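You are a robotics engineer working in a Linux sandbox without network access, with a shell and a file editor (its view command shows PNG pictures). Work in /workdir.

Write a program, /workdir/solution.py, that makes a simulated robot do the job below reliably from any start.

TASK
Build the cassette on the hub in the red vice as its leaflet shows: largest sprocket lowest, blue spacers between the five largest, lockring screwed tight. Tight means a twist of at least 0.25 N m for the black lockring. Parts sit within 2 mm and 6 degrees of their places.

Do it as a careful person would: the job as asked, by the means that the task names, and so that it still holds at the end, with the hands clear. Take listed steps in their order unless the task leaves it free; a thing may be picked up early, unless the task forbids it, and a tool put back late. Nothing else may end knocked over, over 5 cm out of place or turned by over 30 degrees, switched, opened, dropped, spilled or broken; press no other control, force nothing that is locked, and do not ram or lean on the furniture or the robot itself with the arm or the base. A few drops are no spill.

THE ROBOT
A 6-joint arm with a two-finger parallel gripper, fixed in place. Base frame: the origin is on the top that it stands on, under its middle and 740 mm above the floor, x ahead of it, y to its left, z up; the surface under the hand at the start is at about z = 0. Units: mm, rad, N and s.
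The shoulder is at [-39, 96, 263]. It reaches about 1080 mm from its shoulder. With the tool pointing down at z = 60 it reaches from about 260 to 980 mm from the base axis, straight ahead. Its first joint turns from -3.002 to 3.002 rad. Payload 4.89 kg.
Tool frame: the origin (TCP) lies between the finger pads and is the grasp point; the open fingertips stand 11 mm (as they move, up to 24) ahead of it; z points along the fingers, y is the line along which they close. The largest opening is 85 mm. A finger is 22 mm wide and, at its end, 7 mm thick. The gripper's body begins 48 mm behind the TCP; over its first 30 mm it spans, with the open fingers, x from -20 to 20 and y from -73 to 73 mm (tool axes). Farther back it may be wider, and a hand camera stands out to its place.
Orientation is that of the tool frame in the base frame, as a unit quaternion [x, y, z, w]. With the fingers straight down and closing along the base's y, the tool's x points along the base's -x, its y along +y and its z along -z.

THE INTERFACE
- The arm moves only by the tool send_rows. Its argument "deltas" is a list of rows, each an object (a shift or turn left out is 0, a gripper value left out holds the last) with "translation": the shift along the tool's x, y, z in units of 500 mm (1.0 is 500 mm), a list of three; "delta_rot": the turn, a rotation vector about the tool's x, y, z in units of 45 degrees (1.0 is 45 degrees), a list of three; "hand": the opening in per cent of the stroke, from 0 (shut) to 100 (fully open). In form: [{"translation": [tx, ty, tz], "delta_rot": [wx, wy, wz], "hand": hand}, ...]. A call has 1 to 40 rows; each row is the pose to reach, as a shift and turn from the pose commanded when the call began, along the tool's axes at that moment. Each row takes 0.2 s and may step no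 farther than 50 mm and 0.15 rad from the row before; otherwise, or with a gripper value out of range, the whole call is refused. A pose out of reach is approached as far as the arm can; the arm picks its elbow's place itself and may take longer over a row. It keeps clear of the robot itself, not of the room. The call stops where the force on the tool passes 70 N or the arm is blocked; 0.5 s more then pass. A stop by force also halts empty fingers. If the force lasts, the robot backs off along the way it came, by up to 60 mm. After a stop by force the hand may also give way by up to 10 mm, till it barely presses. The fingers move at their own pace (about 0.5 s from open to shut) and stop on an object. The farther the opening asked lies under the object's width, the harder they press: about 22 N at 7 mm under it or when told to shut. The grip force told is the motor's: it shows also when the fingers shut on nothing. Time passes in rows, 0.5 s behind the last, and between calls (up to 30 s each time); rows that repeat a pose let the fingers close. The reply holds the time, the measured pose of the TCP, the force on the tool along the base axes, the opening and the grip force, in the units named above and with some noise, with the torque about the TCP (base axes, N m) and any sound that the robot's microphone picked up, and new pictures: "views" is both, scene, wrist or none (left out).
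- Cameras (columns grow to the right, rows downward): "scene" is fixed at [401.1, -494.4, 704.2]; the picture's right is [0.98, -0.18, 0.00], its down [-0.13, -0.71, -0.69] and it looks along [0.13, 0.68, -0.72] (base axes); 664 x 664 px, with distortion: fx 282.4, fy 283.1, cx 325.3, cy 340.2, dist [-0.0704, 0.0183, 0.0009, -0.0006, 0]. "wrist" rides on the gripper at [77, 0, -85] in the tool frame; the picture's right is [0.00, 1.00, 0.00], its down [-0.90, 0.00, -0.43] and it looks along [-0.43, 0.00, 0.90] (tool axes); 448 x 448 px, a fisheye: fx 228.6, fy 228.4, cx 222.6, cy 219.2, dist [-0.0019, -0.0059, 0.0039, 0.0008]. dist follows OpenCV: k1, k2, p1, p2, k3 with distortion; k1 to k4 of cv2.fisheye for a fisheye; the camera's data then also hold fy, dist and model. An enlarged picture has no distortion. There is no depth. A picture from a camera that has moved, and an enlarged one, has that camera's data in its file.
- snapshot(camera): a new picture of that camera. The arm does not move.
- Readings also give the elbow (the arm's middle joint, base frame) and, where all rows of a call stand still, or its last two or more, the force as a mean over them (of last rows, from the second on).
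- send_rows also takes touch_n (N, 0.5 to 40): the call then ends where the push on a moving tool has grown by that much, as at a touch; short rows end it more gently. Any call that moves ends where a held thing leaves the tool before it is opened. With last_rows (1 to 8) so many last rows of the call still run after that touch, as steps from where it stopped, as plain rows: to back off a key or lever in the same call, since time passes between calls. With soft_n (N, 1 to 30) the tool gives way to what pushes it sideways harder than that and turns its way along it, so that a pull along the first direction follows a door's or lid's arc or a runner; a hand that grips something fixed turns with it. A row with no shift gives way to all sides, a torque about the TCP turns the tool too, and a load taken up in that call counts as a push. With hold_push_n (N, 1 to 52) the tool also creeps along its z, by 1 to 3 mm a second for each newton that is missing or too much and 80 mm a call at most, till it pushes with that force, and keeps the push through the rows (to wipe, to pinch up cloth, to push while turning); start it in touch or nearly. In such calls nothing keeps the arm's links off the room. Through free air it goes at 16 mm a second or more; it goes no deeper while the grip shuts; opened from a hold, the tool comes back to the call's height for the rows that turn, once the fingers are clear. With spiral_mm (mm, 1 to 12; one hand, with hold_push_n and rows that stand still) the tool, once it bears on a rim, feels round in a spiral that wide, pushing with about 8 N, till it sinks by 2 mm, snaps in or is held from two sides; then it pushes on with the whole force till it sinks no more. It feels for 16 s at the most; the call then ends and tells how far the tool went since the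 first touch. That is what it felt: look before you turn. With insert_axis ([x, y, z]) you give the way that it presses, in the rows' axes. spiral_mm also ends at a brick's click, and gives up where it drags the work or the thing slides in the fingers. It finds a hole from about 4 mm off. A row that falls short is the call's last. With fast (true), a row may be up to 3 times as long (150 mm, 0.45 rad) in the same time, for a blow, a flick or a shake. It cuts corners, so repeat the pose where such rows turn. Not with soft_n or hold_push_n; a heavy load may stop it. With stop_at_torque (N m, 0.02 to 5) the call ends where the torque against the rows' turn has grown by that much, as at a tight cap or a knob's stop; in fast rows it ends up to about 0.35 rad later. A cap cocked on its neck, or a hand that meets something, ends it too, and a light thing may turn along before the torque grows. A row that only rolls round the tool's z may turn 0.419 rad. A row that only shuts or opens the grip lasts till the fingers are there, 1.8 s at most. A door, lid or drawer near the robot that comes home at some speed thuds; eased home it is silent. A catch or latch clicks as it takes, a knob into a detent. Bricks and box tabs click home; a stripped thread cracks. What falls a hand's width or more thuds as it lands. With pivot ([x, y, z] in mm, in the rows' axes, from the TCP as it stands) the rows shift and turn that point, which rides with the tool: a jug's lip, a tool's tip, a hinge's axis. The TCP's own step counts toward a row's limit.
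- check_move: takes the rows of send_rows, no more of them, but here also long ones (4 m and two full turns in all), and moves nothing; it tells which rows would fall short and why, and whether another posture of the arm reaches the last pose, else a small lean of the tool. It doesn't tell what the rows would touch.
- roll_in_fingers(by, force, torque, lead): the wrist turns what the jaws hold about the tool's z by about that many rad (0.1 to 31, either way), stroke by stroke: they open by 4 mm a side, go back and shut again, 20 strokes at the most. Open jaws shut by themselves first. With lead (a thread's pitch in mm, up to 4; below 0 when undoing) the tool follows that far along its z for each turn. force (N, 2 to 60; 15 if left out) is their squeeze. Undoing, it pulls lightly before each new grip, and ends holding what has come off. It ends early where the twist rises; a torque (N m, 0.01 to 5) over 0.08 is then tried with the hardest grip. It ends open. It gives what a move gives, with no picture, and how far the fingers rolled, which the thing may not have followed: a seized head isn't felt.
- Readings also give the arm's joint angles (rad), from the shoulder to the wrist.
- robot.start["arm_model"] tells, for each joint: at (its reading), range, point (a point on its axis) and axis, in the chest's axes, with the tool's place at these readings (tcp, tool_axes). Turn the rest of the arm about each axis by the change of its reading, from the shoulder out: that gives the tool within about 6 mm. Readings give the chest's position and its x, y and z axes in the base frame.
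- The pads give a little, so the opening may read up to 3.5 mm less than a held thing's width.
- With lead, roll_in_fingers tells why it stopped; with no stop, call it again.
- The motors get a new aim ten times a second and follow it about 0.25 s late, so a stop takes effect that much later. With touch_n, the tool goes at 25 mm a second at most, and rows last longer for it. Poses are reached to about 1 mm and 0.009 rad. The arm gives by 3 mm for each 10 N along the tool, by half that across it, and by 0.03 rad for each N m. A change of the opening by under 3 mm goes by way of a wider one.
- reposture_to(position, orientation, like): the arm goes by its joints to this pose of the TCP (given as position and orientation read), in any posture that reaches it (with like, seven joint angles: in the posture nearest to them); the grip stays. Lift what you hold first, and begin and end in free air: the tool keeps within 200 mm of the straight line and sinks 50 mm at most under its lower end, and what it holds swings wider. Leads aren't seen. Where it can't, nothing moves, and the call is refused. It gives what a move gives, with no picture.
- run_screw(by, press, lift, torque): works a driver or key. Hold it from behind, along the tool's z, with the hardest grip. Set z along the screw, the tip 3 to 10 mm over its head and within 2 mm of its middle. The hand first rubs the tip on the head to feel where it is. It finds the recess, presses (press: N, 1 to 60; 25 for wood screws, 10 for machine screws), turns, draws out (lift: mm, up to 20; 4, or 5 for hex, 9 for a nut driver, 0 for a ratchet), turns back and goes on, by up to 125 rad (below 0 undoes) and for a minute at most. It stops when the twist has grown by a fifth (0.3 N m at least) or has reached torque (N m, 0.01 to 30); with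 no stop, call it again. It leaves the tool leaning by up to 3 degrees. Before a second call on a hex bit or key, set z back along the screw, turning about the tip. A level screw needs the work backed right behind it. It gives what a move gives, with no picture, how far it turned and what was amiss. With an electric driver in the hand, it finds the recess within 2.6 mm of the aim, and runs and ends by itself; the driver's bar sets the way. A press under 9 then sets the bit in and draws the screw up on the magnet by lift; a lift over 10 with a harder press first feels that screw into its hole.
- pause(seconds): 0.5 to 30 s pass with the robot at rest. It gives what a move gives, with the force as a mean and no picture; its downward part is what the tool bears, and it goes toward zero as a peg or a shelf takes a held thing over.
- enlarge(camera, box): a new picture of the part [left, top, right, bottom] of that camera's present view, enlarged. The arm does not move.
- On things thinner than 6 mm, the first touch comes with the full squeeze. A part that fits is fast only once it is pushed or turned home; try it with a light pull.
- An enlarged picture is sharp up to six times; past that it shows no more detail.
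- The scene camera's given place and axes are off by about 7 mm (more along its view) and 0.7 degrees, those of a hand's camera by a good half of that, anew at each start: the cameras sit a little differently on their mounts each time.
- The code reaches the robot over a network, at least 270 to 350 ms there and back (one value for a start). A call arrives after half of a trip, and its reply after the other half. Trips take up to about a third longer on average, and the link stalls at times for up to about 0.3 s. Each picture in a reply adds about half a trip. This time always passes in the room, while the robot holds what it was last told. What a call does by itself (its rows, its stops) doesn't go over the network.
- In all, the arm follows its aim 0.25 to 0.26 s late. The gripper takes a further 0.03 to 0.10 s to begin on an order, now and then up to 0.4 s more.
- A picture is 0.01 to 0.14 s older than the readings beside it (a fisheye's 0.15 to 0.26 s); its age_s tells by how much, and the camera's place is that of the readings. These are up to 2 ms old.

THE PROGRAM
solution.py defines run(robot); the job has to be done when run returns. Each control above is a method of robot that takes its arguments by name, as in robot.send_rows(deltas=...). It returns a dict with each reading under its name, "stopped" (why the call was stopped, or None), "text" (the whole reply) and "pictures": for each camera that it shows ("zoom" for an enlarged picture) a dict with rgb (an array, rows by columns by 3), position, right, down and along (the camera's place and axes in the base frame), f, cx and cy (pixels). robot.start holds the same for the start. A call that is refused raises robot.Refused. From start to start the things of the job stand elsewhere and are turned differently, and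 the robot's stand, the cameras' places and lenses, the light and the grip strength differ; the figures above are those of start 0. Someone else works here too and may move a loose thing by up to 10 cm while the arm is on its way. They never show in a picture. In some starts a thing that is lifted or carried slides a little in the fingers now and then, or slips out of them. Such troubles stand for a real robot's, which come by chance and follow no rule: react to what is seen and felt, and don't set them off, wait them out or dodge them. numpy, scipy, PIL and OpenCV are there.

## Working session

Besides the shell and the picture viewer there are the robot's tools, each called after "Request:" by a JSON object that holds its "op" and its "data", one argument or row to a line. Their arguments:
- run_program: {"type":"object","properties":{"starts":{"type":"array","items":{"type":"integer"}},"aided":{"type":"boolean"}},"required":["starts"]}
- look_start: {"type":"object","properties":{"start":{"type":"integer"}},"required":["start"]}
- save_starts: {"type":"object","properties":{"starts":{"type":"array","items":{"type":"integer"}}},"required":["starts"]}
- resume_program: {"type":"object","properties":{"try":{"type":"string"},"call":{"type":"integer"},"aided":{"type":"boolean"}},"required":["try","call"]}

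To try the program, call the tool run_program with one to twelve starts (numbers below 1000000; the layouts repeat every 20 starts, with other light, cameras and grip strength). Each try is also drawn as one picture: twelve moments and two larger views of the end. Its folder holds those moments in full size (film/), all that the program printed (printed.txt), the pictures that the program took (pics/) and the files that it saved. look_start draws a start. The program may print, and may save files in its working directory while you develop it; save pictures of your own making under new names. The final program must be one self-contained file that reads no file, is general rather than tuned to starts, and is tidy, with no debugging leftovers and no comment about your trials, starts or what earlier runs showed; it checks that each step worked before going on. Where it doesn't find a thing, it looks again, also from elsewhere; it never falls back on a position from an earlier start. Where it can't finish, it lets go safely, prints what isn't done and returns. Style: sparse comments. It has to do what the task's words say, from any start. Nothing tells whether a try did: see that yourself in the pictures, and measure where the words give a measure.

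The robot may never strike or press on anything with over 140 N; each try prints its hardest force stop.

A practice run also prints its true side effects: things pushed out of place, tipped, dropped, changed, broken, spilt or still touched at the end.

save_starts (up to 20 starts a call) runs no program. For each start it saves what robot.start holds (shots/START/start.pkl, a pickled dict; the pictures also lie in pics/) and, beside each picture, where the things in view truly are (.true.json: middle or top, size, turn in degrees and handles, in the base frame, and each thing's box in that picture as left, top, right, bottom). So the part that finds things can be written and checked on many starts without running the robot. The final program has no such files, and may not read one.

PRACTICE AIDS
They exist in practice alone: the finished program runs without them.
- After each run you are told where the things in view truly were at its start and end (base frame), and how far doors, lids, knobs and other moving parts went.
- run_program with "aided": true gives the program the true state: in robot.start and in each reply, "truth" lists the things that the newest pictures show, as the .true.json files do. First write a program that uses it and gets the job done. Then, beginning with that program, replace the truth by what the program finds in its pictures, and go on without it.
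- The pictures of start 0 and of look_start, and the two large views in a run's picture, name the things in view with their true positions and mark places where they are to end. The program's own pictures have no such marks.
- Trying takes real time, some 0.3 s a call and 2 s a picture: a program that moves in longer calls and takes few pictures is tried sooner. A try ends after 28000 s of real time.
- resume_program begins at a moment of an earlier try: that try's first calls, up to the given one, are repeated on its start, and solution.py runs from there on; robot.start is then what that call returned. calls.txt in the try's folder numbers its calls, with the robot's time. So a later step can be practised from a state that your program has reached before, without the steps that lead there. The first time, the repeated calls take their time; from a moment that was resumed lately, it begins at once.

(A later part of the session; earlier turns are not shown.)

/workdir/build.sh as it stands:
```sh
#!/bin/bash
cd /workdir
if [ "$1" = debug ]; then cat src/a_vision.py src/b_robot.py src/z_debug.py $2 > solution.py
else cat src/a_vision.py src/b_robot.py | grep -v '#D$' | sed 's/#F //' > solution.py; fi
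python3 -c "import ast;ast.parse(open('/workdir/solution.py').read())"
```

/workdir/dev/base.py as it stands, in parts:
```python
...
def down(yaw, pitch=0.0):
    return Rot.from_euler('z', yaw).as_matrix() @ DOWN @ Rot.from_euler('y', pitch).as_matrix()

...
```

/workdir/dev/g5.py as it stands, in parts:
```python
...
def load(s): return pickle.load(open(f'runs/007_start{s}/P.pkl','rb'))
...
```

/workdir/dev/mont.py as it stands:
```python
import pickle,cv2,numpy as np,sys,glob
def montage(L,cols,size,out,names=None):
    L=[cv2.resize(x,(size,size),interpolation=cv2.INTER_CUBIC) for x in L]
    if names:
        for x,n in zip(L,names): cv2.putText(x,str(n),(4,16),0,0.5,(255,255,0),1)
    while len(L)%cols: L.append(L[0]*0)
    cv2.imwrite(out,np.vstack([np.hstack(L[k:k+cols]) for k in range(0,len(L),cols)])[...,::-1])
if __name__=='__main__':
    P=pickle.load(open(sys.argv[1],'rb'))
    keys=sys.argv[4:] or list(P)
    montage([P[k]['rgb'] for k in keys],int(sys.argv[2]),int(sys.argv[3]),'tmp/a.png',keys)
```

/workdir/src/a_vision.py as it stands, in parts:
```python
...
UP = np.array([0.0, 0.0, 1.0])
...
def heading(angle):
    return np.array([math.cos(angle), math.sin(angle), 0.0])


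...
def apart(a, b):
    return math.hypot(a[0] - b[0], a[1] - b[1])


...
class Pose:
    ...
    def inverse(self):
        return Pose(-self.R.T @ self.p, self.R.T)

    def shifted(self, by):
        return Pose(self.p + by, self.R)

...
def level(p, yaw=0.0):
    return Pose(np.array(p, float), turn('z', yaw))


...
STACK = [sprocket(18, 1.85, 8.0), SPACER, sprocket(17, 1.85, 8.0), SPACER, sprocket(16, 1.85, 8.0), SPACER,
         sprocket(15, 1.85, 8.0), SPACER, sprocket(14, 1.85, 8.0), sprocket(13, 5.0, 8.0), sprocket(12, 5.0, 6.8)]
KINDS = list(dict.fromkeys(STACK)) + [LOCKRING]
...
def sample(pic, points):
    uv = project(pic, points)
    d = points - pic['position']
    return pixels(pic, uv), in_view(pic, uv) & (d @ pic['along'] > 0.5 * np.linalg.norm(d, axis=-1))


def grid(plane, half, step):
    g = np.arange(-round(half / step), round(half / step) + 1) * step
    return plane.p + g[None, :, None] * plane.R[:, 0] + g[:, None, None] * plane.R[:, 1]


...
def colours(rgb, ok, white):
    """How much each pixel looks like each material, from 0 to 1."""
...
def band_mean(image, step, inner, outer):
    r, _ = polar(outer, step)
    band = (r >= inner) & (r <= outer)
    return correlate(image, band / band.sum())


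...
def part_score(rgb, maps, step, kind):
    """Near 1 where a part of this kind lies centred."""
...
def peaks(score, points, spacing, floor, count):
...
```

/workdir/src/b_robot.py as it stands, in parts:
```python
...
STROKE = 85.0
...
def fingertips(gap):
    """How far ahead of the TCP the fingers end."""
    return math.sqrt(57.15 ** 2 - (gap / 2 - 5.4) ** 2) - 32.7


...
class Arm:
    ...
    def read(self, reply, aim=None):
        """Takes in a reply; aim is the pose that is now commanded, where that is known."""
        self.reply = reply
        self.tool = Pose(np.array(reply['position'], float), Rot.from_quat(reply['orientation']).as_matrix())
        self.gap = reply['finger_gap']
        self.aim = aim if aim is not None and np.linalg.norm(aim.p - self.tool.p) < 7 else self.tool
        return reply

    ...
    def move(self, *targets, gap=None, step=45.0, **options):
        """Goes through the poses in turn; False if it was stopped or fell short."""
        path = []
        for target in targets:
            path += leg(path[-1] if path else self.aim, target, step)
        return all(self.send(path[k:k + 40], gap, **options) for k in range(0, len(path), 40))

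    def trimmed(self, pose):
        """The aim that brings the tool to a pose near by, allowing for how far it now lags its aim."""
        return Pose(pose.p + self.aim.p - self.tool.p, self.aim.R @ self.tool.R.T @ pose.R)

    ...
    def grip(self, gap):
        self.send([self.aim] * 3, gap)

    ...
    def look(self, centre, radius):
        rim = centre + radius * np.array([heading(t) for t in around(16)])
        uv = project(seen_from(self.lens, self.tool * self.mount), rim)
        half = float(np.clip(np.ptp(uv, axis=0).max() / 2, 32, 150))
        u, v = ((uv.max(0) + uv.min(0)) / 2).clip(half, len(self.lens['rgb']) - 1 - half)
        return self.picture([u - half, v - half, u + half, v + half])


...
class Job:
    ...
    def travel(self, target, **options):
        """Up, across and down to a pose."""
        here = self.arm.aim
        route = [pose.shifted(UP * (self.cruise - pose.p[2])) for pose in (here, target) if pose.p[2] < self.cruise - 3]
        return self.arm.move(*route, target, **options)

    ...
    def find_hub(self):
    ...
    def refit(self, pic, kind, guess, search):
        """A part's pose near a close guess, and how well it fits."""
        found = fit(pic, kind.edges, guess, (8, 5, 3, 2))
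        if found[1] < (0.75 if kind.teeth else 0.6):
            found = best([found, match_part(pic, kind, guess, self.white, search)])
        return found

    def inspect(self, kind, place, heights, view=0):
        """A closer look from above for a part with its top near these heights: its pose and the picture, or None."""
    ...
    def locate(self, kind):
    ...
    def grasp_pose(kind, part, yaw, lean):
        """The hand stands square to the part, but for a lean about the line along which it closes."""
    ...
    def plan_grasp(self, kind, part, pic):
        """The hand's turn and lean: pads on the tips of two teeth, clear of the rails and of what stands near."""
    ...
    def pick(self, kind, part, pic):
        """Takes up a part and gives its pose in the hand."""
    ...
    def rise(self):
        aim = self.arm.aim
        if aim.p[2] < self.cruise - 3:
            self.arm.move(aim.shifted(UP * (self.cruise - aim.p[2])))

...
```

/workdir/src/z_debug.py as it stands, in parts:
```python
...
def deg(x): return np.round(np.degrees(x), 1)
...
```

```bash
cd /workdir && sed -n 421,900p src/b_robot.py
```

```text
    def carry(self, kind, arrived=True):
        if not self.holding(kind):
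            raise Mishap('it slipped out')
        if not arrived:
            raise Mishap('the arm was stopped')

    def let_go(self, kind):
        """Lays a held part back where it was taken from, and lifts the open hand clear."""
        arm = self.arm
        if self.taken is not None and self.holding(kind):
            self.travel(self.taken.shifted(30 * UP))
            arm.move(self.taken, step=3, touch_n=3)
            self.seen.append((kind, 1.0, self.taken.p))
        if arm.gap < kind.width + 4:
            arm.grip(min(kind.width + 10, STROKE))
        self.taken = None
        self.rise()

    def rise(self):
        aim = self.arm.aim
        if aim.p[2] < self.cruise - 3:
            self.arm.move(aim.shifted(UP * (self.cruise - aim.p[2])))

    # ------------------------------------------------------------ putting on

    def in_hand(self, kind, held, search):
        """Measures afresh how a part lies between the fingers."""
        arm = self.arm
        pic = arm.look((arm.tool * held).p, kind.radius + search + 2)
        guess = arm.tool * held
        pose, quality = self.refit(pic, kind, guess, search)
        dbg(' in hand', (arm.tool.inverse() * pose).p, 'moved', (arm.tool.inverse() * pose).p - held.p, 'tilt', deg(pose.tilt), 'dyaw', deg(wrap(pose.yaw - guess.yaw)), quality, arm.gap)  #D
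        if quality < 0.4:
            raise Mishap('it has shifted in the fingers')
        return arm.tool.inverse() * pose

    def onto_hub(self, kind, held, yaw, underside):
        """The tool's pose that sets the held part level on the hub's axis, its underside at that height."""
        return level([self.hub.p[0], self.hub.p[1], underside + kind.height], yaw) * held.inverse()

    def part_yaw(self, kind, held):
        """A sprocket goes on turned as the leaflet draws it, or by whole splines from that."""
        if kind.teeth:
            yaws = self.hub.yaw + SPLINE * np.array([0, 1, -1, 2, -2, 3, -3, 4, -4])
            return next(y for y in yaws if abs(wrist_turn(self.onto_hub(kind, held, y, 0))) < 2.5)
        tool = self.arm.tool
        return (tool * held).yaw + wrap(azimuth(self.hub.p) - tool.yaw)

    def lowest(self, kind, held):
        """How low a held part's underside can go before it seats or the fingertips meet a sprocket."""
        if kind is LOCKRING:
            return self.hub.p[2]
        corners = np.array([[x, y * self.arm.gap / 2, fingertips(self.arm.gap)] for x in (-11, 11) for y in (-1, 1)])
        overhang = -((corners - held.p) @ held.R[:, 2]).min() - kind.height
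        if self.built and self.built[-1] is SPACER:
            overhang -= SPACER.height
        return self.stack_top + (max(overhang, 0.0) if self.built else 0.0)

    def lower(self, kind, held, yaw):
        """Lowers a held part from just over the hub; whether it is far enough on to be let go."""
        arm, top, lowest = self.arm, self.hub.p[2], self.lowest(kind, held)

        def underside():
            return (arm.tool * held).p[2] - kind.height
        arm.move(*(arm.trimmed(self.onto_hub(kind, held, yaw, z)) for z in (max(top, lowest) + 1.5, lowest - 1.5)),
                 step=2, touch_n=5)
        dbg(' lowered: top', underside() - top, 'lowest', underside() - lowest, 'xy', ((arm.tool * held).p - self.hub.p)[:2], arm.reply['contact_force'])  #D
        if lowest < top + 0.7 and underside() > min(lowest + 0.6, top - 2) and self.holding(kind):
            arm.feel_in(2)
            dbg(' felt: top', underside() - top, 'lowest', underside() - lowest, 'xy', ((arm.tool * held).p - self.hub.p)[:2], arm.reply['contact_force'])  #D
        if lowest + 1.5 < underside() < top - 3 and self.holding(kind):
            arm.move(arm.aim.shifted((lowest - 1 - underside()) * UP), step=2, touch_n=8)
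            dbg(' pushed: lowest', underside() - lowest)  #D
        self.carry(kind)
        return apart((arm.tool * held).p, self.hub.p) < 2.5 and underside() < max(top - 3, lowest + 0.8)

    def slide_on(self, kind, held):
        """Carries a part over the axle and lets it go on the splines or the thread; gives its turn."""
        arm, top = self.arm, self.hub.p[2]
        over = self.onto_hub(kind, held, self.part_yaw(kind, held), top + AXLE_TOP + 14)
        self.carry(kind, self.travel(over.shifted(50 * over.R[:, 0] * [1, 1, 0])))
        held = self.in_hand(kind, held, 10)
        yaw = self.part_yaw(kind, held)
        self.carry(kind, arm.move(self.onto_hub(kind, held, yaw, top + AXLE_TOP + 8)))
        for twist in (0.0, 0.04, -0.04, 0.0):
            arm.move(self.onto_hub(kind, held, yaw + twist, max(top, self.lowest(kind, held)) + 3), step=5, touch_n=4)
            self.carry(kind)
            held = self.in_hand(kind, held, 4)
            dbg(' off', (arm.tool * held).p - self.hub.p, deg(wrap((arm.tool * held).yaw - yaw)), deg((arm.tool * held).tilt))  #D
            if self.lower(kind, held, yaw + twist):
                arm.grip(min(kind.width + 9, STROKE))
                self.taken = None
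                return yaw
            arm.move(arm.aim.shifted(4 * UP), step=2)
        raise Mishap('it does not go on')

    def seated(self, kind, yaw):
        """Whether the picture shows the part lying flat at its height in the stack."""
        want = level([self.hub.p[0], self.hub.p[1], self.stack_top + kind.height], yaw)
        pic = self.arm.look(want.p, kind.radius + 6)

        def visible(edges):
            return edges[~self.behind_hub(pic, placed(edges, want), 0.8)]
        rim = visible(kind.rim)
        if kind.teeth:
            pose, quality = fit(pic, rim, want, (10, 7, 5, 3, 2))
        else:
            pose, _ = fit(pic, rim, want, (14, 10, 8), free=(2,))
            face = placed(visible(outline(kind.radius - 1, around(60))), pose)
            quality = colours(*sample(pic, face[None]), self.white)['blue'].mean()
        rise = pose.p[2] - want.p[2]
        dbg(' seated', rise, 'yaw', deg(wrap(pose.yaw - yaw)), 'tilt', deg(pose.tilt), quality, len(rim))  #D
        return quality > 0.42 and -2.6 < rise < (0.4 if kind.teeth else 2.0) and not pose.tilted

    def on_hub(self, kind):
        heights = np.linspace(self.hub.p[2], self.stack_top, 3) + kind.height
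        return next(filter(None, (self.inspect(kind, self.hub.p, heights, view) for view in (0, 3, 4))), None)

    def press_home(self, kind, yaw):
        """Pushes a part down the splines with the fingertips; whether they get down to its proper height."""
        arm, gap, top = self.arm, 37.5, self.stack_top + kind.height
        centre = self.hub.p * [1, 1, 0] + fingertips(gap) * UP
        above = hand_down(centre + (self.hub.p[2] + AXLE_TOP + 5) * UP, yaw)
        arm.move(above)
        arm.grip(gap)
        arm.move(arm.trimmed(hand_down(centre + (top - 5) * UP, yaw)), step=2, touch_n=7)
        felt = arm.tool.p[2] - fingertips(gap) - top
        dbg(' pressed', felt, arm.gap, arm.reply['contact_force'])  #D
        arm.move(above, step=8)
        arm.grip(STROKE)
        return felt < 0.5

    def seat(self, kind, yaw):
        """Checks that a part has gone all the way down, and pushes it there if it hangs."""
        if self.seated(kind, yaw):
            return
        found = self.on_hub(kind)
        if found and apart(found[0].p, self.hub.p) > 1.5:
            raise Mishap('it lies askew on the hub')
        down = any(self.press_home(kind, azimuth(self.hub.p) + side) for side in (0, 0.8, -0.8))
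        if not (down and self.seated(kind, yaw)):
            raise Mishap('it is not seated')

    def put_on(self, kind, part, pic):
        if kind is not LOCKRING:
            self.seat(kind, self.slide_on(kind, self.pick(kind, part, pic)))
            return
        if apart(part.p, self.hub.p) > 1.5:
            self.slide_on(kind, self.pick(kind, part, pic))
        self.screw_down()

    # ------------------------------------------------------------ the lockring

    def ring_height(self, guess):
        """How far the lockring's top stands over the splines."""
        pic = self.arm.look(self.hub.p + guess * UP, 30)
        ring, quality = match_part(pic, LOCKRING, level(self.hub.p + guess * UP), self.white, 4)
        dbg(' ring', ring.p - self.hub.p, deg(ring.tilt), quality)  #D
        if quality < 0.4 or apart(ring.p, self.hub.p) > 3:
            raise Mishap('it is not on the thread')
        return ring.p[2] - self.hub.p[2]

    def screw_down(self):
        """Turns the lockring in short runs, looks at its height after each, and tightens it once it is down."""
        arm, torque = self.arm, 0.4
        height = self.ring_height(LOCKRING.height)
        for _ in range(9):
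            hold = hand_down(self.hub.p + UP * (height - 5.7 + fingertips(LOCKRING.width)), arm.aim.yaw)
            arm.move(hold.shifted(3 * UP), step=8, touch_n=5, gap=52)
            arm.move(arm.trimmed(hold), step=2, touch_n=5)
            mark(self, 'roll')  #D
            left = (height - LOCKRING_HOME) / THREAD_PITCH * math.tau
            reply = arm.roll(min(12.5, left - 4)) if left > 10 else arm.roll(10.0, torque=torque)
            dbg(' rolled', reply.get('fingers rolled'), reply.get('strokes'), reply['stopped'], arm.tool.p, arm.gap)  #D
            height = self.ring_height(max(height - reply['fingers rolled'] / math.tau * THREAD_PITCH, LOCKRING_HOME))
            if reply['stopped'] and height > LOCKRING_HOME + 1.5:
                print('The lockring binds before it is down, so it is undone and started afresh.')
                arm.roll(-6.0)
                arm.grip(52)
                height = self.ring_height(height)
            elif left <= 10:
                if 'torque asked for' in reply['text']:
                    return
                torque = max(torque - 0.03, 0.31)
        raise Trouble('the lockring did not come tight')

    # ------------------------------------------------------------ the whole

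    def add(self, kind):
        """Fits one part. After a mishap it is taken from wherever it then lies, which may be on the hub."""
        fallen, self.bad_grips = None, []
        for _ in range(8):
            mark(self, kind.name)  #D
            try:
                self.put_on(kind, *(fallen or self.locate(kind)))
                return
            except Mishap as mishap:
                print(f'Trying the {kind.name} again: {mishap}.')
                dbg('MISHAP', mishap)  #D
            self.let_go(kind)
            fallen = None
            if apart(self.arm.tool.p, self.hub.p) < 130:
                fallen = self.on_hub(kind)
                if kind is not LOCKRING and self.seated(kind, (fallen[0] if fallen else self.hub).yaw):
                    return
        raise Trouble(f'the {kind.name} could not be fitted')

    def build(self):
        if self.hub is None:  #D
            self.find_hub()  #D
        #F self.find_hub()
        while self.to_do:
            kind = self.to_do[0]
            self.add(kind)
            self.built.append(kind)
        self.rise()


def run(robot):
    job = Job(robot)
    try:
        job.build()
        print('The cassette is built and its lockring is tight.')
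    except (Trouble, robot.Refused) as trouble:
        print(f'Stopped: {trouble}. Not fitted:', ', '.join(kind.name for kind in job.to_do))
        if job.to_do:
            job.let_go(job.to_do[0])
```

```bash
cd /workdir && cat src/z_debug.py && cat tmp/x2.py && cat dev/sum.sh dev/sab.sh dev/show.py && ls runs | tail -30
```

```text
import pickle as _pickle
np.set_printoptions(suppress=True, precision=2, linewidth=200)
_LOG, _PICS, _STATES = [], [], {}
RESUME = None
def deg(x): return np.round(np.degrees(x), 1)
def dbg(*a): _LOG.append(' '.join(str(round(float(x), 2)) if isinstance(x, (float, np.floating)) else str(x) for x in a))
def keep(pic, tool):
    _PICS.append({**{k: v for k, v in pic.items() if k != 'rgb'}, 'png': cv2.imencode('.jpg', pic['rgb'], [1, 97])[1].tobytes(), 'tool': (tool.p, tool.R), 'call': _N[0]})
    _LOG.append(f'      [pic {len(_PICS) - 1}]')
_N = [0]
class _Counted:
    def __init__(self, robot): self._r = robot; self.start = robot.start; self.Refused = robot.Refused
    def __getattr__(self, name):
        f = getattr(self._r, name)
        def g(**k):
            _N[0] += 1
            return f(**k)
        return g
def _plain(v):
    if isinstance(v, Pose): return ('Pose', v.p, v.R)
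    if isinstance(v, Kind): return ('Kind', v.name)
    if isinstance(v, list): return [_plain(x) for x in v]
    if isinstance(v, tuple): return ('T', [_plain(x) for x in v])
    return v
def _rich(v):
    if isinstance(v, tuple) and isinstance(v[0], str) and v[0] == 'Pose': return Pose(v[1], v[2])
    if isinstance(v, tuple) and isinstance(v[0], str) and v[0] == 'Kind': return next(k for k in KINDS if k.name == v[1])
    if isinstance(v, tuple) and isinstance(v[0], str) and v[0] == 'T': return tuple(_rich(x) for x in v[1])
    if isinstance(v, list): return [_rich(x) for x in v]
    return v
def mark(job, label):
    dbg('==', label, 'call', _N[0], 't', job.arm.reply['time'])
    _STATES[_N[0]] = _pickle.dumps(({k: _plain(v) for k, v in vars(job).items() if k not in ('arm', 'bench', 'room')},
        {k: _plain(v) if k != 'reply' else {a: b for a, b in v.items() if a != 'pictures'} for k, v in vars(job.arm).items() if k != 'robot'}))
def restore(job):
    j, a = _pickle.loads(_pickle.load(open(f'/workdir/runs/{RESUME[0]}/states.pkl', 'rb'))[RESUME[1]])
    for k, v in j.items(): setattr(job, k, _rich(v))
    for k, v in a.items(): setattr(job.arm, k, _rich(v))
    _N[0] = RESUME[1]
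_init = Job.__init__
def _init2(self, robot):
    if RESUME:
        robot.start = dict(robot.start, pictures={'wrist': None}, position=[0, 0, 0], orientation=[0, 0, 0, 1], finger_gap=0, arm_model={'point': [[60, 0, 0]]})
    _init(self, robot)
    if RESUME: restore(self)
Job.__init__ = _init2
_run = run
def run(robot):
    _LOG.clear(); _PICS.clear()
    try:
        _run(_Counted(robot))
    finally:
        open('log.txt', 'w').write('\n'.join(_LOG).replace('\n      [pic', ' [pic') + '\n')
        _pickle.dump(_PICS, open('pics.pkl', 'wb'))
        _pickle.dump(_STATES, open('states.pkl', 'wb'))


# dev only: let parts go on purpose, to practise the recovery
_pick, _seated = Job.pick, Job.seated
_DONE = {}
def _pick2(self, kind, part, pic):
    held = _pick(self, kind, part, pic)
    n = len(self.built)
    if n in _DONE: return held
    arm = self.arm
    rng = np.random.default_rng(int(abs(arm.robot.start['position'][0]) * 10) + 977 * n)
    _DONE[n] = mode = rng.choice(MODES)
    dbg('SABOTAGE', mode)
    if mode in ('none', 'press'): return held
    if mode == 'mid': arm.move(arm.aim.shifted(60 * UP))
    if mode == 'high': self.rise()
    if mode == 'axle': self.travel(self.onto_hub(kind, held, self.part_yaw(kind, held), self.hub.p[2] + AXLE_TOP + 4))
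    if mode == 'flat':
        spot = self.hub.p + 340 * heading(self.hub.yaw - math.pi / 2)
        pose = level([spot[0], spot[1], 12 + kind.height], (arm.tool * held).yaw) * held.inverse()
        self.travel(pose); arm.move(pose.shifted(-12 * UP), step=2, touch_n=4)
    arm.grip(min(kind.width + 6, STROKE))
    if mode != 'flat': arm.move(arm.aim.shifted(10 * UP))
    raise Mishap('it slipped out')
def _seated2(self, kind, yaw):
    ok = _seated(self, kind, yaw)
    if _DONE.get(len(self.built)) == 'press':
        _DONE[len(self.built)] = 'none'
        return False
    return ok
Job.pick, Job.seated = _pick2, _seated2
MODES = ['press', 'lift', 'mid', 'high', 'axle', 'flat']
#!/bin/bash
cd /workdir
for d in runs/$1_*; do echo "#### $d $(tail -1 $d/printed.txt | cut -c1-100) | grip $(grep -m1 gripped $d/log.txt | cut -d' ' -f5) felt $(grep -c felt $d/log.txt) | $(grep rolled $d/log.txt | awk '{printf "%s/%s/%s ", $2,$3,$4}') ring $(grep ' ring' $d/log.txt | tail -1 | cut -c7-40)"; awk '/^==/{p=$2} /MISHAP|SOUND|pressed|pushed|passed its limit|blocked/{print "    ",p,$0}' $d/log.txt | cut -c1-140; done
#!/bin/bash
cd /workdir
for d in runs/$1_*; do echo "## $d $(tail -1 $d/printed.txt | cut -c1-60)"; grep -E "SABOTAGE|MISHAP|pressed|inspect" $d/log.txt | awk '/SABOTAGE/{printf " | %s:",$2;next} /MISHAP/{if($0!~/slipped/)printf " <%s>",$3" "$4" "$5;next} /pressed/{printf " P%s",$2;next} /inspect/{gsub(/\[pic.*/,""); if($NF>0.58 && $(NF-1)>4) printf " (%s t%s)",substr($2,1,2),$(NF-1)}'; echo; done
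import pickle,sys,cv2,numpy as np
sys.path.insert(0,'/workdir/dev')
from mont import montage
def load(run):
    P=pickle.load(open(f'/workdir/runs/{run}/pics.pkl','rb'))
    for p in P: p['rgb']=cv2.imdecode(np.frombuffer(p['png'],np.uint8),1)
    return P
if __name__=='__main__':
    P=load(sys.argv[1]); ks=[int(k) for k in sys.argv[4:]]
    montage([P[k]['rgb'] for k in ks],int(sys.argv[2]),int(sys.argv[3]),'/workdir/tmp/a.png',ks)
016_start16
016_start17
016_start19
016_start6
016_start7
016_start8
016_start9
022_start121
022_start122
022_start123
022_start126
022_start127
022_start131
022_start132
022_start134
022_start135
022_start136
022_start138
022_start140
023_start121
023_start123
023_start126
023_start131
023_start134
023_start138
024_start121
024_start123
024_start126
024_start134
024_start138
```

```bash
cd /workdir && grep -n -B3 -A3 "down \[" runs/024_start121/log.txt | tail -90 | cut -c1-220
```

```text
126- gripped 39.9 41.56 36.6 [-0.19  0.11 15.17] [0.3, 0.1, 0.3]
127-SABOTAGE axle
128-MISHAP it slipped out [pic 57]
--
133- inspect 15-tooth sprocket [276.29 449.95  16.95] 43.4 0.8 0.93
134- plan 133.4 0 rails 132.6 merit 16.01 clear 93.28 [pic 61]
135- again [276.85 450.21  16.24] 43.3 0.8 0.96
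136: down [-0.11 -0.17  0.11] True
137- gripped 61.9 61.71 36.7 [ 0.15  0.18 10.46] [-0.5, 0.3, -0.1]
138-SABOTAGE press [pic 62]
139- in hand [ 0.07 -0.14 10.79] moved [-0.08 -0.14  0.33] tilt 0.4 dyaw 0.1 0.94 61.9 [pic 63]
--
152- plan 40.0 0 rails None merit 16.09 clear 100.0 [pic 72]
153- again [515.02 399.21   3.74] 0.6 0.6 0.7
154-   stopped: stopped in row 5: the force on the tool changed by as much a [514.8 399.7  21.5] [0.6, -0.2, 0.1]
155: down [-0.14  0.51 -3.42] False
156- gripped 40.5 41.56 36.7 [ 0.11 -0.43 18.76] [-0.5, -1.0, -0.3]
157-SABOTAGE mid
158-MISHAP it slipped out
--
163- plan 40.0 0 rails None merit 16.05 clear 100.0 [pic 78]
164- again [514.25 398.85   4.03] 0.7 0.7 0.72
165-   stopped: stopped in row 5: the force on the tool changed by as much a [513.9 398.9  21.2] [-0.1, 0.4, 0.9]
166: down [ 0.23  0.26 -2.83] False
167- gripped 40.8 41.56 36.9 [-0.07 -0.17 18.57] [-0.3, -0.3, 1.2] [pic 79]
168- in hand [-0.16  0.   19.24] moved [-0.09  0.    0.67] tilt 0.3 dyaw -0.3 0.55 40.5 [pic 80]
169- in hand [-0.12 -0.01 19.3 ] moved [ 0.04 -0.01  0.07] tilt 0.4 dyaw 0.1 0.6 40.5
--
174- inspect 14-tooth sprocket [203.96 525.98  17.53] 43.3 0.7 0.95
175- plan 133.3 0 rails 132.4 merit 16.54 clear 26.42 [pic 83]
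176- again [204.5  526.42  16.61] 43.3 0.8 0.97
177: down [-1.09  0.89 -0.55] True
178- gripped 57.9 57.59 36.6 [ 1.11 -0.53 12.2 ] [-0.8, 0.2, 2.4]
179-SABOTAGE flat
180-   stopped: stopped in row 6: the force on the tool changed by as much a [514.2 400.   20. ] [0.3, -0.6, 0.7]
--
187- plan 30.6 0 rails None merit 16.81 clear 100.0 [pic 90]
188- again [515.2  399.95   2.4 ] 43.4 0.0 1.0
189-   stopped: stopped in row 5: the force on the tool changed by as much a [515.2 400.6  18.1] [-0.4, 0.8, 0.9]
190: down [-0.33  0.56 -4.26] False
191-   stopped: stopped in row 1: the held thing left the tool; the commande [514.8 401.6  25.1] [-0.2, -0.7, -0.3]
192- gripped 0.0 57.59 29.7 [ 0.61 -1.73 22.69] [-0.2, -0.7, -0.3]
193-MISHAP the fingers did not get hold of it
--
196- plan 5.7 0 rails None merit 15.71 clear 100.0 [pic 92]
197- again [517.89 396.66   2.41] 44.3 0.0 1.0
198-   stopped: stopped in row 5: the force on the tool changed by as much a [518.6 396.8  18.1] [-0.4, -1.0, 0.4]
199: down [-0.72  0.07 -4.24] False
200- gripped 0.2 57.59 26.6 [ 1.32 -1.21 23.17] [-0.8, 1.2, 13.7]
201-MISHAP the fingers did not get hold of it
202-== 14-tooth sprocket call 334 t 694.0 [pic 93]
--
207- plan 416.4 0 rails None merit 16.12 clear 100.0 [pic 99]
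208- again [519.82 388.24   2.39] 43.5 0.0 1.0
209-   stopped: stopped in row 5: the force on the tool changed by as much a [520.2 388.5  18.1] [0.2, -0.4, 1.1]
210: down [-0.43 -0.18 -4.27] False
211- gripped 0.0 57.59 26.6 [ 1.71  2.1  23.29] [2.3, -2.5, 11.8]
212-MISHAP the fingers did not get hold of it
213-== 14-tooth sprocket call 354 t 752.7 [pic 100]
--
215- plan 83.4 0 rails None merit 15.11 clear 100.0 [pic 101]
216- again [509.06 396.31   2.37] 44.8 0.0 1.0
217-   stopped: stopped in row 5: the force on the tool changed by as much a [508.9 396.1  18.4] [0.5, -0.3, 0.1]
218: down [ 0.23  0.14 -4.59] False
219- gripped 0.0 57.59 26.7 [ 0.75 -0.02 23.03] [-4.8, 0.1, 14.0]
220-MISHAP the fingers did not get hold of it
221-== 14-tooth sprocket call 366 t 770.7 [pic 102]
--
223- plan -19.5 0 rails None merit 14.97 clear 100.0 [pic 103]
224- again [523.57 396.01   2.39] 44.8 0.0 1.0
225-   stopped: stopped in row 5: the force on the tool changed by as much a [524.2 396.5  17.9] [-0.4, -0.6, 0.8]
226: down [-0.43  0.67 -4.06] False
227- gripped 0.0 57.59 26.8 [ 0.78 -2.51 23.1 ] [0.1, 2.6, 13.0]
228-MISHAP the fingers did not get hold of it
229-== 14-tooth sprocket call 378 t 790.2 [pic 104]
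--
231- plan -44.8 0 rails None merit 13.53 clear 100.0 [pic 105]
232- again [520.55 385.55   2.2 ] 45.3 0.1 1.0
233-   stopped: stopped in row 5: the force on the tool changed by as much a [520.4 385.8  17.9] [0.6, 0.0, 0.7]
234: down [ 0.29  0.07 -4.26] False
235- gripped 0.0 57.59 26.8 [ 0.09 -2.76 23.27] [0.7, 1.6, 14.5]
236-MISHAP the fingers did not get hold of it
237-== 14-tooth sprocket call 390 t 810.4 [pic 106]
--
239- plan 110.3 0 rails None merit 13.16 clear 100.0 [pic 107]
240- again [514.68 377.96   2.48] 46.0 0.1 1.0
241-   stopped: stopped in row 5: the force on the tool changed by as much a [515.6 377.9  18. ] [-0.4, -0.5, 0.6]
242: down [ 0.37 -0.84 -4.08] False
243- gripped 0.0 57.59 26.5 [ 0.59  0.18 23.12] [-3.2, -1.2, 15.1]
244-MISHAP the fingers did not get hold of it
```

```bash
cd /workdir && ls runs/024_start134 && grep -n "passed its limit\|545\." runs/024_start134/log.txt | head -8 | cut -c1-200; ls shots/14; python3 - <<'E'
import json,glob
for s in (14,):
    f=glob.glob(f'shots/{s}/**/*scene*.true.json',recursive=True) or glob.glob(f'pics/*{s}*scene*.true.json')
    print(f)
    d=json.load(open(f[0]))
    for t in (d if isinstance(d,list) else d.get('things',d)):
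        print(str(t)[:200])
E
```

```text
calls.txt
film
film.png
log.txt
pics
pics.pkl
printed.txt
solution.py
states.pkl
174:   stopped: stopped in row 13: the force on the tool passed its limit at [549.4 569.6 214.1] [-1.6, -1.9, 3.0] [pic 78]
187:   stopped: stopped in row 16: the force on the tool passed its limit at [540.2 566.6 211.1] [1.1, -4.5, 3.6] [pic 85]
pics
start.pkl
['shots/14/pics/000_scene.true.json']
{'name': 'eighteen-tooth sprocket', 'centre': [355.0, 153.0, 15.0], 'size': [74.0, 73.0, 2.0], 'yaw': -6.0, 'tilt': 1, 'foot_top_z': [13.0, 16.0], 'box': [229, 374, 254, 392]}
{'name': 'sprocket spacer', 'centre': [706.0, 296.0, 16.0], 'size': [42.0, 40.0, 3.0], 'yaw': -21.0, 'tilt': 0, 'foot_top_z': [14.0, 17.0], 'box': [291, 315, 301, 322]}
{'name': 'seventeen-tooth sprocket', 'centre': [366.0, 258.0, 15.0], 'size': [70.0, 69.0, 2.0], 'yaw': -6.0, 'tilt': 1, 'foot_top_z': [13.0, 16.0], 'box': [215, 358, 237, 373]}
{'name': 'sprocket spacer', 'centre': [734.0, 131.0, 16.0], 'size': [42.0, 40.0, 3.0], 'yaw': -21.0, 'tilt': 0, 'foot_top_z': [14.0, 17.0], 'box': [326, 330, 338, 337]}
{'name': 'sixteen-tooth sprocket', 'centre': [376.0, 360.0, 15.0], 'size': [66.0, 65.0, 2.0], 'yaw': -6.0, 'tilt': 1, 'foot_top_z': [14.0, 16.0], 'box': [204, 344, 223, 356]}
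{'name': 'sprocket spacer', 'centre': [761.0, 201.0, 16.0], 'size': [42.0, 40.0, 3.0], 'yaw': -21.0, 'tilt': 0, 'foot_top_z': [14.0, 17.0], 'box': [317, 319, 329, 326]}
{'name': 'fifteen-tooth sprocket', 'centre': [455.0, 144.0, 15.0], 'size': [62.0, 61.0, 2.0], 'yaw': -6.0, 'tilt': 1, 'foot_top_z': [14.0, 16.0], 'box': [259, 362, 279, 376]}
{'name': 'sprocket spacer', 'centre': [787.0, 271.0, 16.0], 'size': [42.0, 40.0, 3.0], 'yaw': -21.0, 'tilt': 0, 'foot_top_z': [14.0, 17.0], 'box': [310, 310, 321, 316]}
{'name': 'fourteen-tooth sprocket', 'centre': [465.0, 248.0, 15.0], 'size': [58.0, 57.0, 2.0], 'yaw': -6.0, 'tilt': 1, 'foot_top_z': [14.0, 16.0], 'box': [244, 347, 262, 358]}
{'name': 'thirteen-tooth sprocket', 'centre': [475.0, 351.0, 16.0], 'size': [54.0, 53.0, 5.0], 'yaw': -6.0, 'tilt': 1, 'foot_top_z': [14.0, 19.0], 'box': [231, 333, 246, 343]}
{'name': 'twelve-tooth sprocket', 'centre': [658.0, 170.0, 16.0], 'size': [50.0, 50.0, 5.0], 'yaw': -21.0, 'tilt': 1, 'foot_top_z': [14.0, 19.0], 'box': [302, 333, 316, 341]}
{'name': 'black lockring', 'centre': [623.0, 394.0, 7.0], 'size': [41.0, 41.0, 13.0], 'yaw': -112.0, 'tilt': 0, 'foot_top_z': [0.0, 13.0], 'box': [259, 315, 270, 323]}
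{'name': 'sprocket rest', 'centre': [416.0, 253.0, 7.0], 'size': [160.0, 300.0, 14.0], 'yaw': -6.0, 'tilt': 0, 'foot_top_z': [0.0, 14.0], 'box': [200, 331, 285, 399]}
{'name': 'planet cage', 'centre': [229.0, 168.0, 14.0], 'size': [56.0, 56.0, 28.0], 'yaw': 0.0, 'tilt': 0, 'foot_top_z': [0.0, 28.0], 'box': [192, 396, 213, 414]}
```

```bash
cd /workdir && python3 - <<'E'
import json,glob,numpy as np
for s in range(20):
    d=json.load(open(f'shots/{s}/pics/000_scene.true.json'))
    d=d if isinstance(d,list) else d.get('things',d)
    hub=[t for t in d if 'hub' in t['name'] or 'vice' in t['name']]
    h=np.array(hub[0]['centre'][:2]) if hub else None
    out=[]
    for t in d:
        if any(w in t['name'] for w in ('sprocket','lockring','hub')): continue
        top=t['foot_top_z'][1]
        if top>60: out.append(f"{t['name']}({int(np.linalg.norm(np.array(t['centre'][:2])-h)) if h is not None else -1},{t['size']},top{top:.0f})")
    print(s,'; '.join(out))
E
sed -n 170,176p runs/024_start134/log.txt | cut -c1-200
```

```text
0 leaflet(-1,[420.0, 193.0, 265.0],top265); leaflet(-1,[420.0, 193.0, 265.0],top265)
1 
2 
3 
4 
5 
6 leaflet(-1,[420.0, 193.0, 265.0],top265)
7 
8 
9 
10 leaflet(-1,[420.0, 193.0, 265.0],top265)
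11 leaflet(-1,[420.0, 193.0, 265.0],top265)
12 
13 
14 
15 
16 
17 leaflet(-1,[420.0, 193.0, 265.0],top265)
18 leaflet(-1,[420.0, 193.0, 265.0],top265)
19 
   stopped: stopped in row 8: the force on the tool changed by as much a [595.7 260.8 148.3] [-0.2, -0.6, 0.7]
 lowered: top -11.34 lowest -1.17 xy [-0.22  0.57] [-0.2, -0.6, 0.7] [pic 77]
 seated -0.6 yaw 1.0 tilt 0.0 0.89 139
== spacer call 282 t 567.5
   stopped: stopped in row 13: the force on the tool passed its limit at [549.4 569.6 214.1] [-1.6, -1.9, 3.0] [pic 78]
 inspect spacer [536.03 624.15  16.75] 0.0 0.0 0.0 [pic 79] [pic 80]
seen [('sp', [(597, -71), (535, 632)]), ('14', [(465, 247), (473, 350)]), ('13', [(475, 350), (465, 245)]), ('12', [(659, 168), (473, 351)]), ('lo', [(621, 390)])] [pic 81] [pic 82]
```

View /workdir/shots/14/pics/000_scene.png

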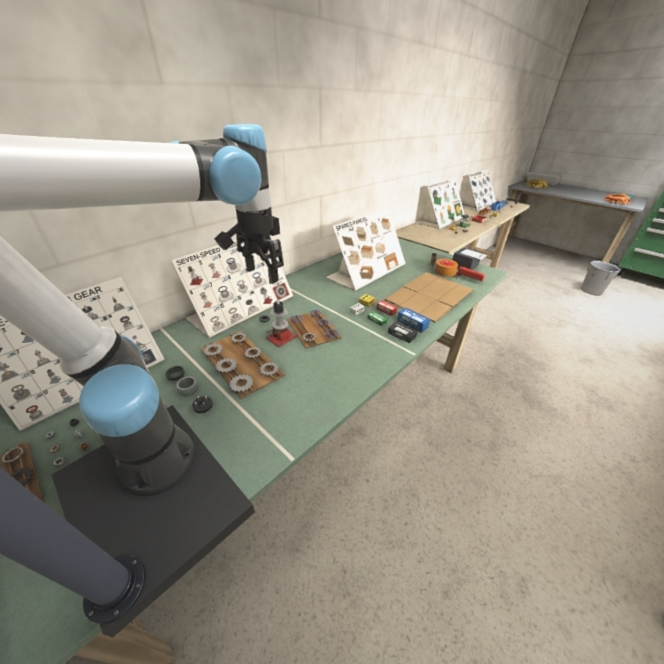

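```bash
cd /workdir && cat > dev/t10.py <<'E'
import sys,glob,json,re,pickle
sys.path.insert(0,'/workdir/dev'); sys.path.insert(0,'/workdir')
import numpy as np
from show import load
src=open('/workdir/src/a_vision.py').read()
exec(src)
from multiprocessing import Pool
def one(d):
    run=d.split('/')[-1]; s=int(run.split('start')[1])
    log=open(d+'/log.txt').read()
    m=re.search(r'HUB \[(.*?)\].*white \[(.*?)\]',log); hub=np.array(m[1].split(),float); white=np.array(m[2].split(),float)
    T=json.load(open(f'/workdir/shots/{s%20}/pics/000_scene.true.json')); T=T if isinstance(T,list) else T['things']
    T=np.array([t['centre'] for t in T if ('sprocket' in t['name'] and 'rest' not in t['name']) or 'lockring' in t['name']])
    P=[p for p in load(run) if abs(p['tool'][0][2]-350)<3][:4]
    points=grid(level(hub*[1,1,0]+16*UP),470,1); out=[]
    for pic in P:
        rgb,ok=sample(pic,points); maps=colours(rgb,ok,white)
        for kind in KINDS:
            g=band_mean(maps['bench']+maps['wood'],1,kind.radius+3,kind.radius+25)/band_mean(ok,1,kind.radius+3,kind.radius+25).clip(.3)
            for score,place in peaks(part_score(rgb,maps,1,kind)*ok,points,20,0.35,6):
                i=np.unravel_index(np.linalg.norm(points-place,axis=-1).argmin(),g.shape)
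                true=np.linalg.norm(T[:,:2]-place[:2],axis=1).min()<15 if len(T) else False
                out.append((s,kind.name[:2],true,round(score,2),round(float(g[i]),2),int(apart(place,hub))))
    return out
if __name__=='__main__':
    R=sum(Pool(6).map(one,sorted(glob.glob('/workdir/runs/022_*'))),[])
    print('true: lowest ground', sorted((r[4],r[0],r[1],r[3]) for r in R if r[2])[:10])
    F=[r for r in R if not r[2] and r[5]>40]
    print(len(F),'false; ground histogram',np.histogram([r[4] for r in F],np.arange(0,1.11,.1))[0])
    print([r for r in F if 0.08<r[4]<0.5][:30])
E
timeout 550 python3 dev/t10.py
```

```text
true: lowest ground [(0.58, 131, '12', 0.38), (0.74, 131, '14', 0.42), (0.74, 131, '14', 0.42), (0.75, 140, '14', 0.4), (0.78, 123, 'lo', 0.38), (0.78, 135, '14', 0.35), (0.79, 121, '14', 0.42), (0.79, 126, '14', 0.39), (0.79, 126, 'lo', 0.39), (0.79, 126, 'lo', 0.41)]
304 false; ground histogram [ 57   0   0   0   1   2  34 132  64  14   0]
[(132, '15', np.False_, 0.37, 0.46, 42)]
```

```bash
cd /workdir && cat > tmp/x3.py <<'E'


# dev only: grips on a thin sprocket that lies flat on the bench
def _build(self):
    self.find_hub()
    arm = self.arm
    for kind, side in ((STACK[8], 0), (STACK[0], 100)):
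        held = self.pick(kind, *self.locate(kind))
        spot = self.hub.p + 300 * heading(self.hub.yaw - math.pi / 2) + side * heading(self.hub.yaw)
        pose = level([spot[0], spot[1], 12 + kind.height], (arm.tool * held).yaw) * held.inverse()
        self.travel(pose); arm.move(pose.shifted(-12 * UP), step=2, touch_n=4)
        arm.grip(min(kind.width + 6, STROKE)); self.rise()
        for back, under, stage in ((0, 4, 0), (0, 7, 0), (0, 4, 1), (0, 7, 1), (-1, 4, 0), (-1, 7, 0), (0.7, 4, 0), (-1, 2, 0)):
            found = self.inspect(kind, spot, (kind.height + 1,))
            if not found: break
            part, pic = found; spot = part.p
            plan = self.plan_grasp(kind, part, pic)
            grasp = self.grasp_pose(kind, part, *plan)
            opening = min(kind.width + 6, STROKE)
            arm.move(grasp.shifted(25 * UP), gap=opening)
            part, _ = self.refit(arm.look(part.p, kind.radius + 8), kind, part, 6)
            grasp = self.grasp_pose(kind, part, *plan)
            arm.move(grasp.shifted(9 * UP), step=5, touch_n=4)
            arm.move(arm.trimmed(grasp), step=2, touch_n=4)
            z0 = arm.tool.p[2]; down = arm.aim
            if back: arm.move(arm.aim.shifted(back * UP), step=2)
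            if stage: arm.grip(kind.width + 1)
            arm.grip(kind.width - under)
            s = f'{kind.teeth} b{back} u{under} s{stage}: z {z0:.1f}->{arm.tool.p[2]:.1f} Fz {arm.reply["contact_force"][2]:.0f} gap {arm.gap - kind.width:.1f}/{arm.reply["grip_force"]:.0f}'
            arm.move(arm.aim.shifted(8 * UP), step=3)
            s += f' | up {arm.gap - kind.width:.1f}/{arm.reply["grip_force"]:.0f}'
            p2, q = self.refit(arm.look(part.p + 6 * UP, kind.radius + 8), kind, part.shifted(6 * UP), 6)
            s += f' partz {p2.p[2]:.1f} tilt {deg(p2.tilt)} in tool {(arm.tool.inverse() * p2).p[2] - fingertips(arm.gap):.1f}'
            if arm.gap > kind.width - 3 and arm.reply['grip_force'] > 2:
                arm.grip(0)
                s += f' | shut {arm.gap - kind.width:.1f}/{arm.reply["grip_force"]:.0f}'
                if arm.gap > 30: arm.move(down.shifted(2 * UP), step=3)
            print(s)
            arm.grip(opening); self.rise()
Job.build = _build
E
./build.sh debug tmp/x3.py
```

```text
(no output)
```

Request:
{"op": "run_program", "data": {
  "starts": [121,138]
}}

```text
start 121: the program ran to its end; ended at 328 s after 215 calls; force stops 0; side effects: none; picture: runs/025_start121/film.png
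truly, at the start (base frame, mm): eighteen-tooth sprocket middle [204.0, 382.0, 15.0], turned 44.0 degrees; sprocket spacer middle [371.0, 753.0, 15.0], turned 46.0 degrees; seventeen-tooth sprocket middle [131.0, 458.0, 15.0], turned 44.0 degrees; sprocket spacer middle [534.0, 713.0, 15.0], turned 46.0 degrees; sixteen-tooth sprocket middle [61.0, 532.0, 15.0], turned 44.0 degrees; sprocket spacer middle [480.0, 765.0, 15.0], turned 46.0 degrees; fifteen-tooth sprocket middle [276.0, 450.0, 15.0], turned 44.0 degrees; sprocket spacer middle [426.0, 817.0, 15.0], turned 46.0 degrees; fourteen-tooth sprocket middle [204.0, 527.0, 15.0], turned 44.0 degrees; thirteen-tooth sprocket middle [133.0, 601.0, 16.0], turned 44.0 degrees; twelve-tooth sprocket middle [468.0, 659.0, 16.0], turned 46.0 degrees; black lockring middle [273.0, 748.0, 7.0], turned 42.0 degrees; sprocket rest middle [168.0, 492.0, 7.0], turned 44.0 degrees; leaflet middle [123.0, 869.0, 133.0], turned 48.0 degrees; ball ring middle [-49.0, 444.0, 8.0], turned 45.0 degrees; gear ring middle [15.0, 380.0, 15.0], turned 45.0 degrees
truly, at the end (base frame, mm): eighteen-tooth sprocket middle [557.0, 499.0, 1.0], turned 44.0 degrees; sprocket spacer middle [371.0, 753.0, 15.0], turned 46.0 degrees; seventeen-tooth sprocket middle [131.0, 458.0, 15.0], turned 44.0 degrees; sprocket spacer middle [534.0, 713.0, 15.0], turned 46.0 degrees; sixteen-tooth sprocket middle [61.0, 532.0, 15.0], turned 44.0 degrees; sprocket spacer middle [480.0, 765.0, 15.0], turned 46.0 degrees; fifteen-tooth sprocket middle [276.0, 450.0, 15.0], turned 44.0 degrees; sprocket spacer middle [426.0, 817.0, 15.0], turned 46.0 degrees; fourteen-tooth sprocket middle [465.0, 503.0, 1.0], turned 44.0 degrees; thirteen-tooth sprocket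 middle [133.0, 601.0, 16.0], turned 44.0 degrees; twelve-tooth sprocket middle [468.0, 659.0, 16.0], turned 46.0 degrees; black lockring middle [273.0, 748.0, 7.0], turned 42.0 degrees; chain box middle [729.0, 656.0, 14.0], turned 138.0 degrees; spacer rest middle [450.0, 735.0, 7.0], turned 46.0 degrees; puncture kit middle [648.0, 751.0, 11.0], turned 131.0 degrees; inner tube box middle [786.0, 727.0, 21.0], turned 133.0 degrees
14 b0 u4 s0: z 18.1->21.6 Fz 9 gap -4.3/2 | up -4.4/0 partz 2.0 tilt 0.0 in tool 1.1
14 b0 u7 s0: z 18.2->22.2 Fz 10 gap -7.1/2 | up -7.2/0 partz 2.2 tilt 0.0 in tool 3.0
14 b0 u4 s1: z 17.9->22.0 Fz 10 gap -5.5/2 | up -4.7/0 partz 2.1 tilt 0.0 in tool 3.4
14 b0 u7 s1: z 18.2->21.1 Fz 9 gap -7.3/1 | up -6.9/0 partz 9.3 tilt 1.9 in tool -4.1
18 b0 u4 s0: z 12.8->17.9 Fz 13 gap -4.6/5 | up -3.8/0 partz 2.0 tilt 0.0 in tool 1.1
18 b0 u7 s0: z 13.0->18.0 Fz 14 gap -5.1/4 | up -6.7/0 partz 2.0 tilt 0.1 in tool -0.1
18 b0 u4 s1: z 12.9->17.2 Fz 10 gap -2.4/4 | up -4.1/0 partz 2.1 tilt 0.1 in tool -0.2
18 b0 u7 s1: z 12.9->17.9 Fz 11 gap -5.2/4 | up -6.3/0 partz 2.2 tilt 0.0 in tool 0.6
18 b-1 u4 s0: z 12.8->16.5 Fz 11 gap -2.8/8 | up -3.7/0 partz 2.1 tilt 0.0 in tool 2.2
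18 b-1 u7 s0: z 12.9->18.1 Fz 14 gap -6.0/6 | up -7.6/0 partz 2.1 tilt 0.0 in tool 0.1
18 b0.7 u4 s0: z 12.9->17.3 Fz 7 gap -2.6/3 | up -3.7/0 partz 2.1 tilt 0.0 in tool 2.7
18 b-1 u2 s0: z 12.9->17.0 Fz 12 gap -2.1/5 | up -1.0/0 partz 2.0 tilt 0.1 in tool 1.2
The cassette is built and its lockring is tight.

start 138: the program ran to its end; ended at 400 s after 266 calls; force stops 0; side effects: none; picture: runs/025_start138/film.png
truly, at the start (base frame, mm): eighteen-tooth sprocket middle [371.0, 122.0, 15.0], turned 15.0 degrees; sprocket spacer middle [650.0, 197.0, 15.0], turned -8.0 degrees; seventeen-tooth sprocket middle [344.0, 223.0, 15.0], turned 15.0 degrees; sprocket spacer middle [715.0, 42.0, 15.0], turned -8.0 degrees; sixteen-tooth sprocket middle [318.0, 323.0, 15.0], turned 15.0 degrees; sprocket spacer middle [725.0, 116.0, 15.0], turned -8.0 degrees; fifteen-tooth sprocket middle [467.0, 147.0, 15.0], turned 15.0 degrees; sprocket spacer middle [735.0, 191.0, 15.0], turned -8.0 degrees; fourteen-tooth sprocket middle [441.0, 249.0, 15.0], turned 15.0 degrees; thirteen-tooth sprocket middle [414.0, 348.0, 16.0], turned 15.0 degrees; twelve-tooth sprocket middle [632.0, 63.0, 16.0], turned -8.0 degrees; black lockring middle [692.0, 307.0, 7.0], turned -32.0 degrees
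truly, at the end (base frame, mm): eighteen-tooth sprocket middle [651.0, -44.0, 1.0], turned 13.0 degrees; sprocket spacer middle [650.0, 197.0, 15.0], turned -8.0 degrees; seventeen-tooth sprocket middle [344.0, 223.0, 15.0], turned 15.0 degrees; sprocket spacer middle [715.0, 42.0, 15.0], turned -8.0 degrees; sixteen-tooth sprocket middle [318.0, 323.0, 15.0], turned 15.0 degrees; sprocket spacer middle [725.0, 116.0, 15.0], turned -8.0 degrees; fifteen-tooth sprocket middle [467.0, 147.0, 15.0], turned 15.0 degrees; sprocket spacer middle [735.0, 191.0, 15.0], turned -8.0 degrees; fourteen-tooth sprocket middle [549.0, -36.0, 1.0], turned 14.0 degrees; thirteen-tooth sprocket middle [414.0, 348.0, 16.0], turned 15.0 degrees; twelve-tooth sprocket middle [632.0, 63.0, 16.0], turned -8.0 degrees; black lockring middle [692.0, 307.0, 7.0], turned -32.0 degrees; spacer rest middle [683.0, 122.0, 7.0], turned -8.0 degrees; chain box middle [880.0, -52.0, 14.0], turned 93.0 degrees; puncture kit middle [890.0, 73.0, 11.0], turned 86.0 degrees; inner tube box middle [970.0, -42.0, 21.0], turned 88.0 degrees
14 b0 u4 s0: z 18.2->21.8 Fz 9 gap -3.6/2 | up -4.4/0 partz 2.1 tilt 0.0 in tool 4.0
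14 b0 u7 s0: z 18.2->22.2 Fz 11 gap -7.0/2 | up -7.2/0 partz 2.4 tilt 0.0 in tool 2.9
14 b0 u4 s1: z 18.2->21.5 Fz 10 gap -3.7/2 | up -4.2/0 partz 2.4 tilt 0.0 in tool 2.9
14 b0 u7 s1: z 18.1->22.4 Fz 10 gap -6.2/1 | up -7.1/0 partz 2.4 tilt 0.1 in tool 1.9
14 b-1 u4 s0: z 18.0->21.5 Fz 11 gap -3.3/4 | up -4.2/0 partz 2.3 tilt 0.0 in tool 0.8
14 b-1 u7 s0: z 18.1->22.3 Fz 14 gap -6.7/2 | up -7.4/0 partz 2.3 tilt 0.0 in tool 2.5
14 b0.7 u4 s0: z 17.7->21.3 Fz 7 gap -4.3/4 | up -3.7/0 partz 2.2 tilt 0.0 in tool 0.5
14 b-1 u2 s0: z 17.7->20.8 Fz 10 gap -2.3/4 | up 1.0/0 partz 2.2 tilt 0.0 in tool 2.3
18 b0 u4 s0: z 12.8->17.1 Fz 9 gap -2.6/4 | up -3.3/0 partz 2.1 tilt 0.1 in tool 1.4
18 b0 u7 s0: z 12.8->18.0 Fz 12 gap -5.4/4 | up -6.9/0 partz 1.9 tilt 0.1 in tool 0.1
18 b0 u4 s1: z 13.0->17.4 Fz 12 gap -3.0/4 | up -4.3/0 partz 2.0 tilt 0.1 in tool 1.6
18 b0 u7 s1: z 12.6->18.5 Fz 15 gap -7.3/5 | up -6.5/0 partz 2.0 tilt 0.1 in tool 0.4
18 b-1 u4 s0: z 12.9->17.0 Fz 13 gap -2.1/5 | up -3.7/0 partz 2.2 tilt 0.1 in tool 2.6
18 b-1 u7 s0: z 12.8->18.2 Fz 15 gap -6.1/6 | up -7.6/0 partz 2.2 tilt 0.1 in tool 0.5
18 b0.7 u4 s0: z 13.0->17.0 Fz 10 gap -2.9/4 | up -3.4/0 partz 2.1 tilt 0.1 in tool -0.1
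18 b-1 u2 s0: z 13.0->15.5 Fz 10 gap 0.1/4 | up -2.0/0 partz 2.2 tilt 0.0 in tool 1.3
The cassette is built and its lockring is tight.
```

```bash
cd /workdir && python3 - <<'E'
s=open('tmp/x3.py').read()
s=s.replace("((0, 4, 0), (0, 7, 0), (0, 4, 1), (0, 7, 1), (-1, 4, 0), (-1, 7, 0), (0.7, 4, 0), (-1, 2, 0))","[(b, u, 0) for u in (3, 6, 50) for b in (0.0, 0.5, 1.0)]")
s=s.replace("            if back: arm.move(arm.aim.shifted(back * UP), step=2)\n","            arm.move(arm.aim.shifted((back + fingertips(kind.width) - fingertips(opening)) * UP), step=2)\n            z1 = arm.tool.p[2] - fingertips(kind.width)\n")
s=s.replace("z {z0:.1f}->{arm.tool.p[2]:.1f}","z {z0 - fingertips(opening):.1f}>{z1:.1f}>{arm.tool.p[2] - fingertips(arm.gap):.1f}").replace(" s{stage}:",":")
s=s.replace("tilt {deg(p2.tilt)} in tool {(arm.tool.inverse() * p2).p[2] - fingertips(arm.gap):.1f}","it {(arm.tool.inverse() * p2).p[2] - fingertips(arm.gap):.1f}")
s=s.replace("            arm.move(arm.aim.shifted(8 * UP), step=3)\n","            arm.look(part.p, kind.radius + 12)\n            arm.move(arm.aim.shifted(8 * UP), step=3)\n")
open('tmp/x3.py','w').write(s)
E
./build.sh debug tmp/x3.py
```

```text
(no output)
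```

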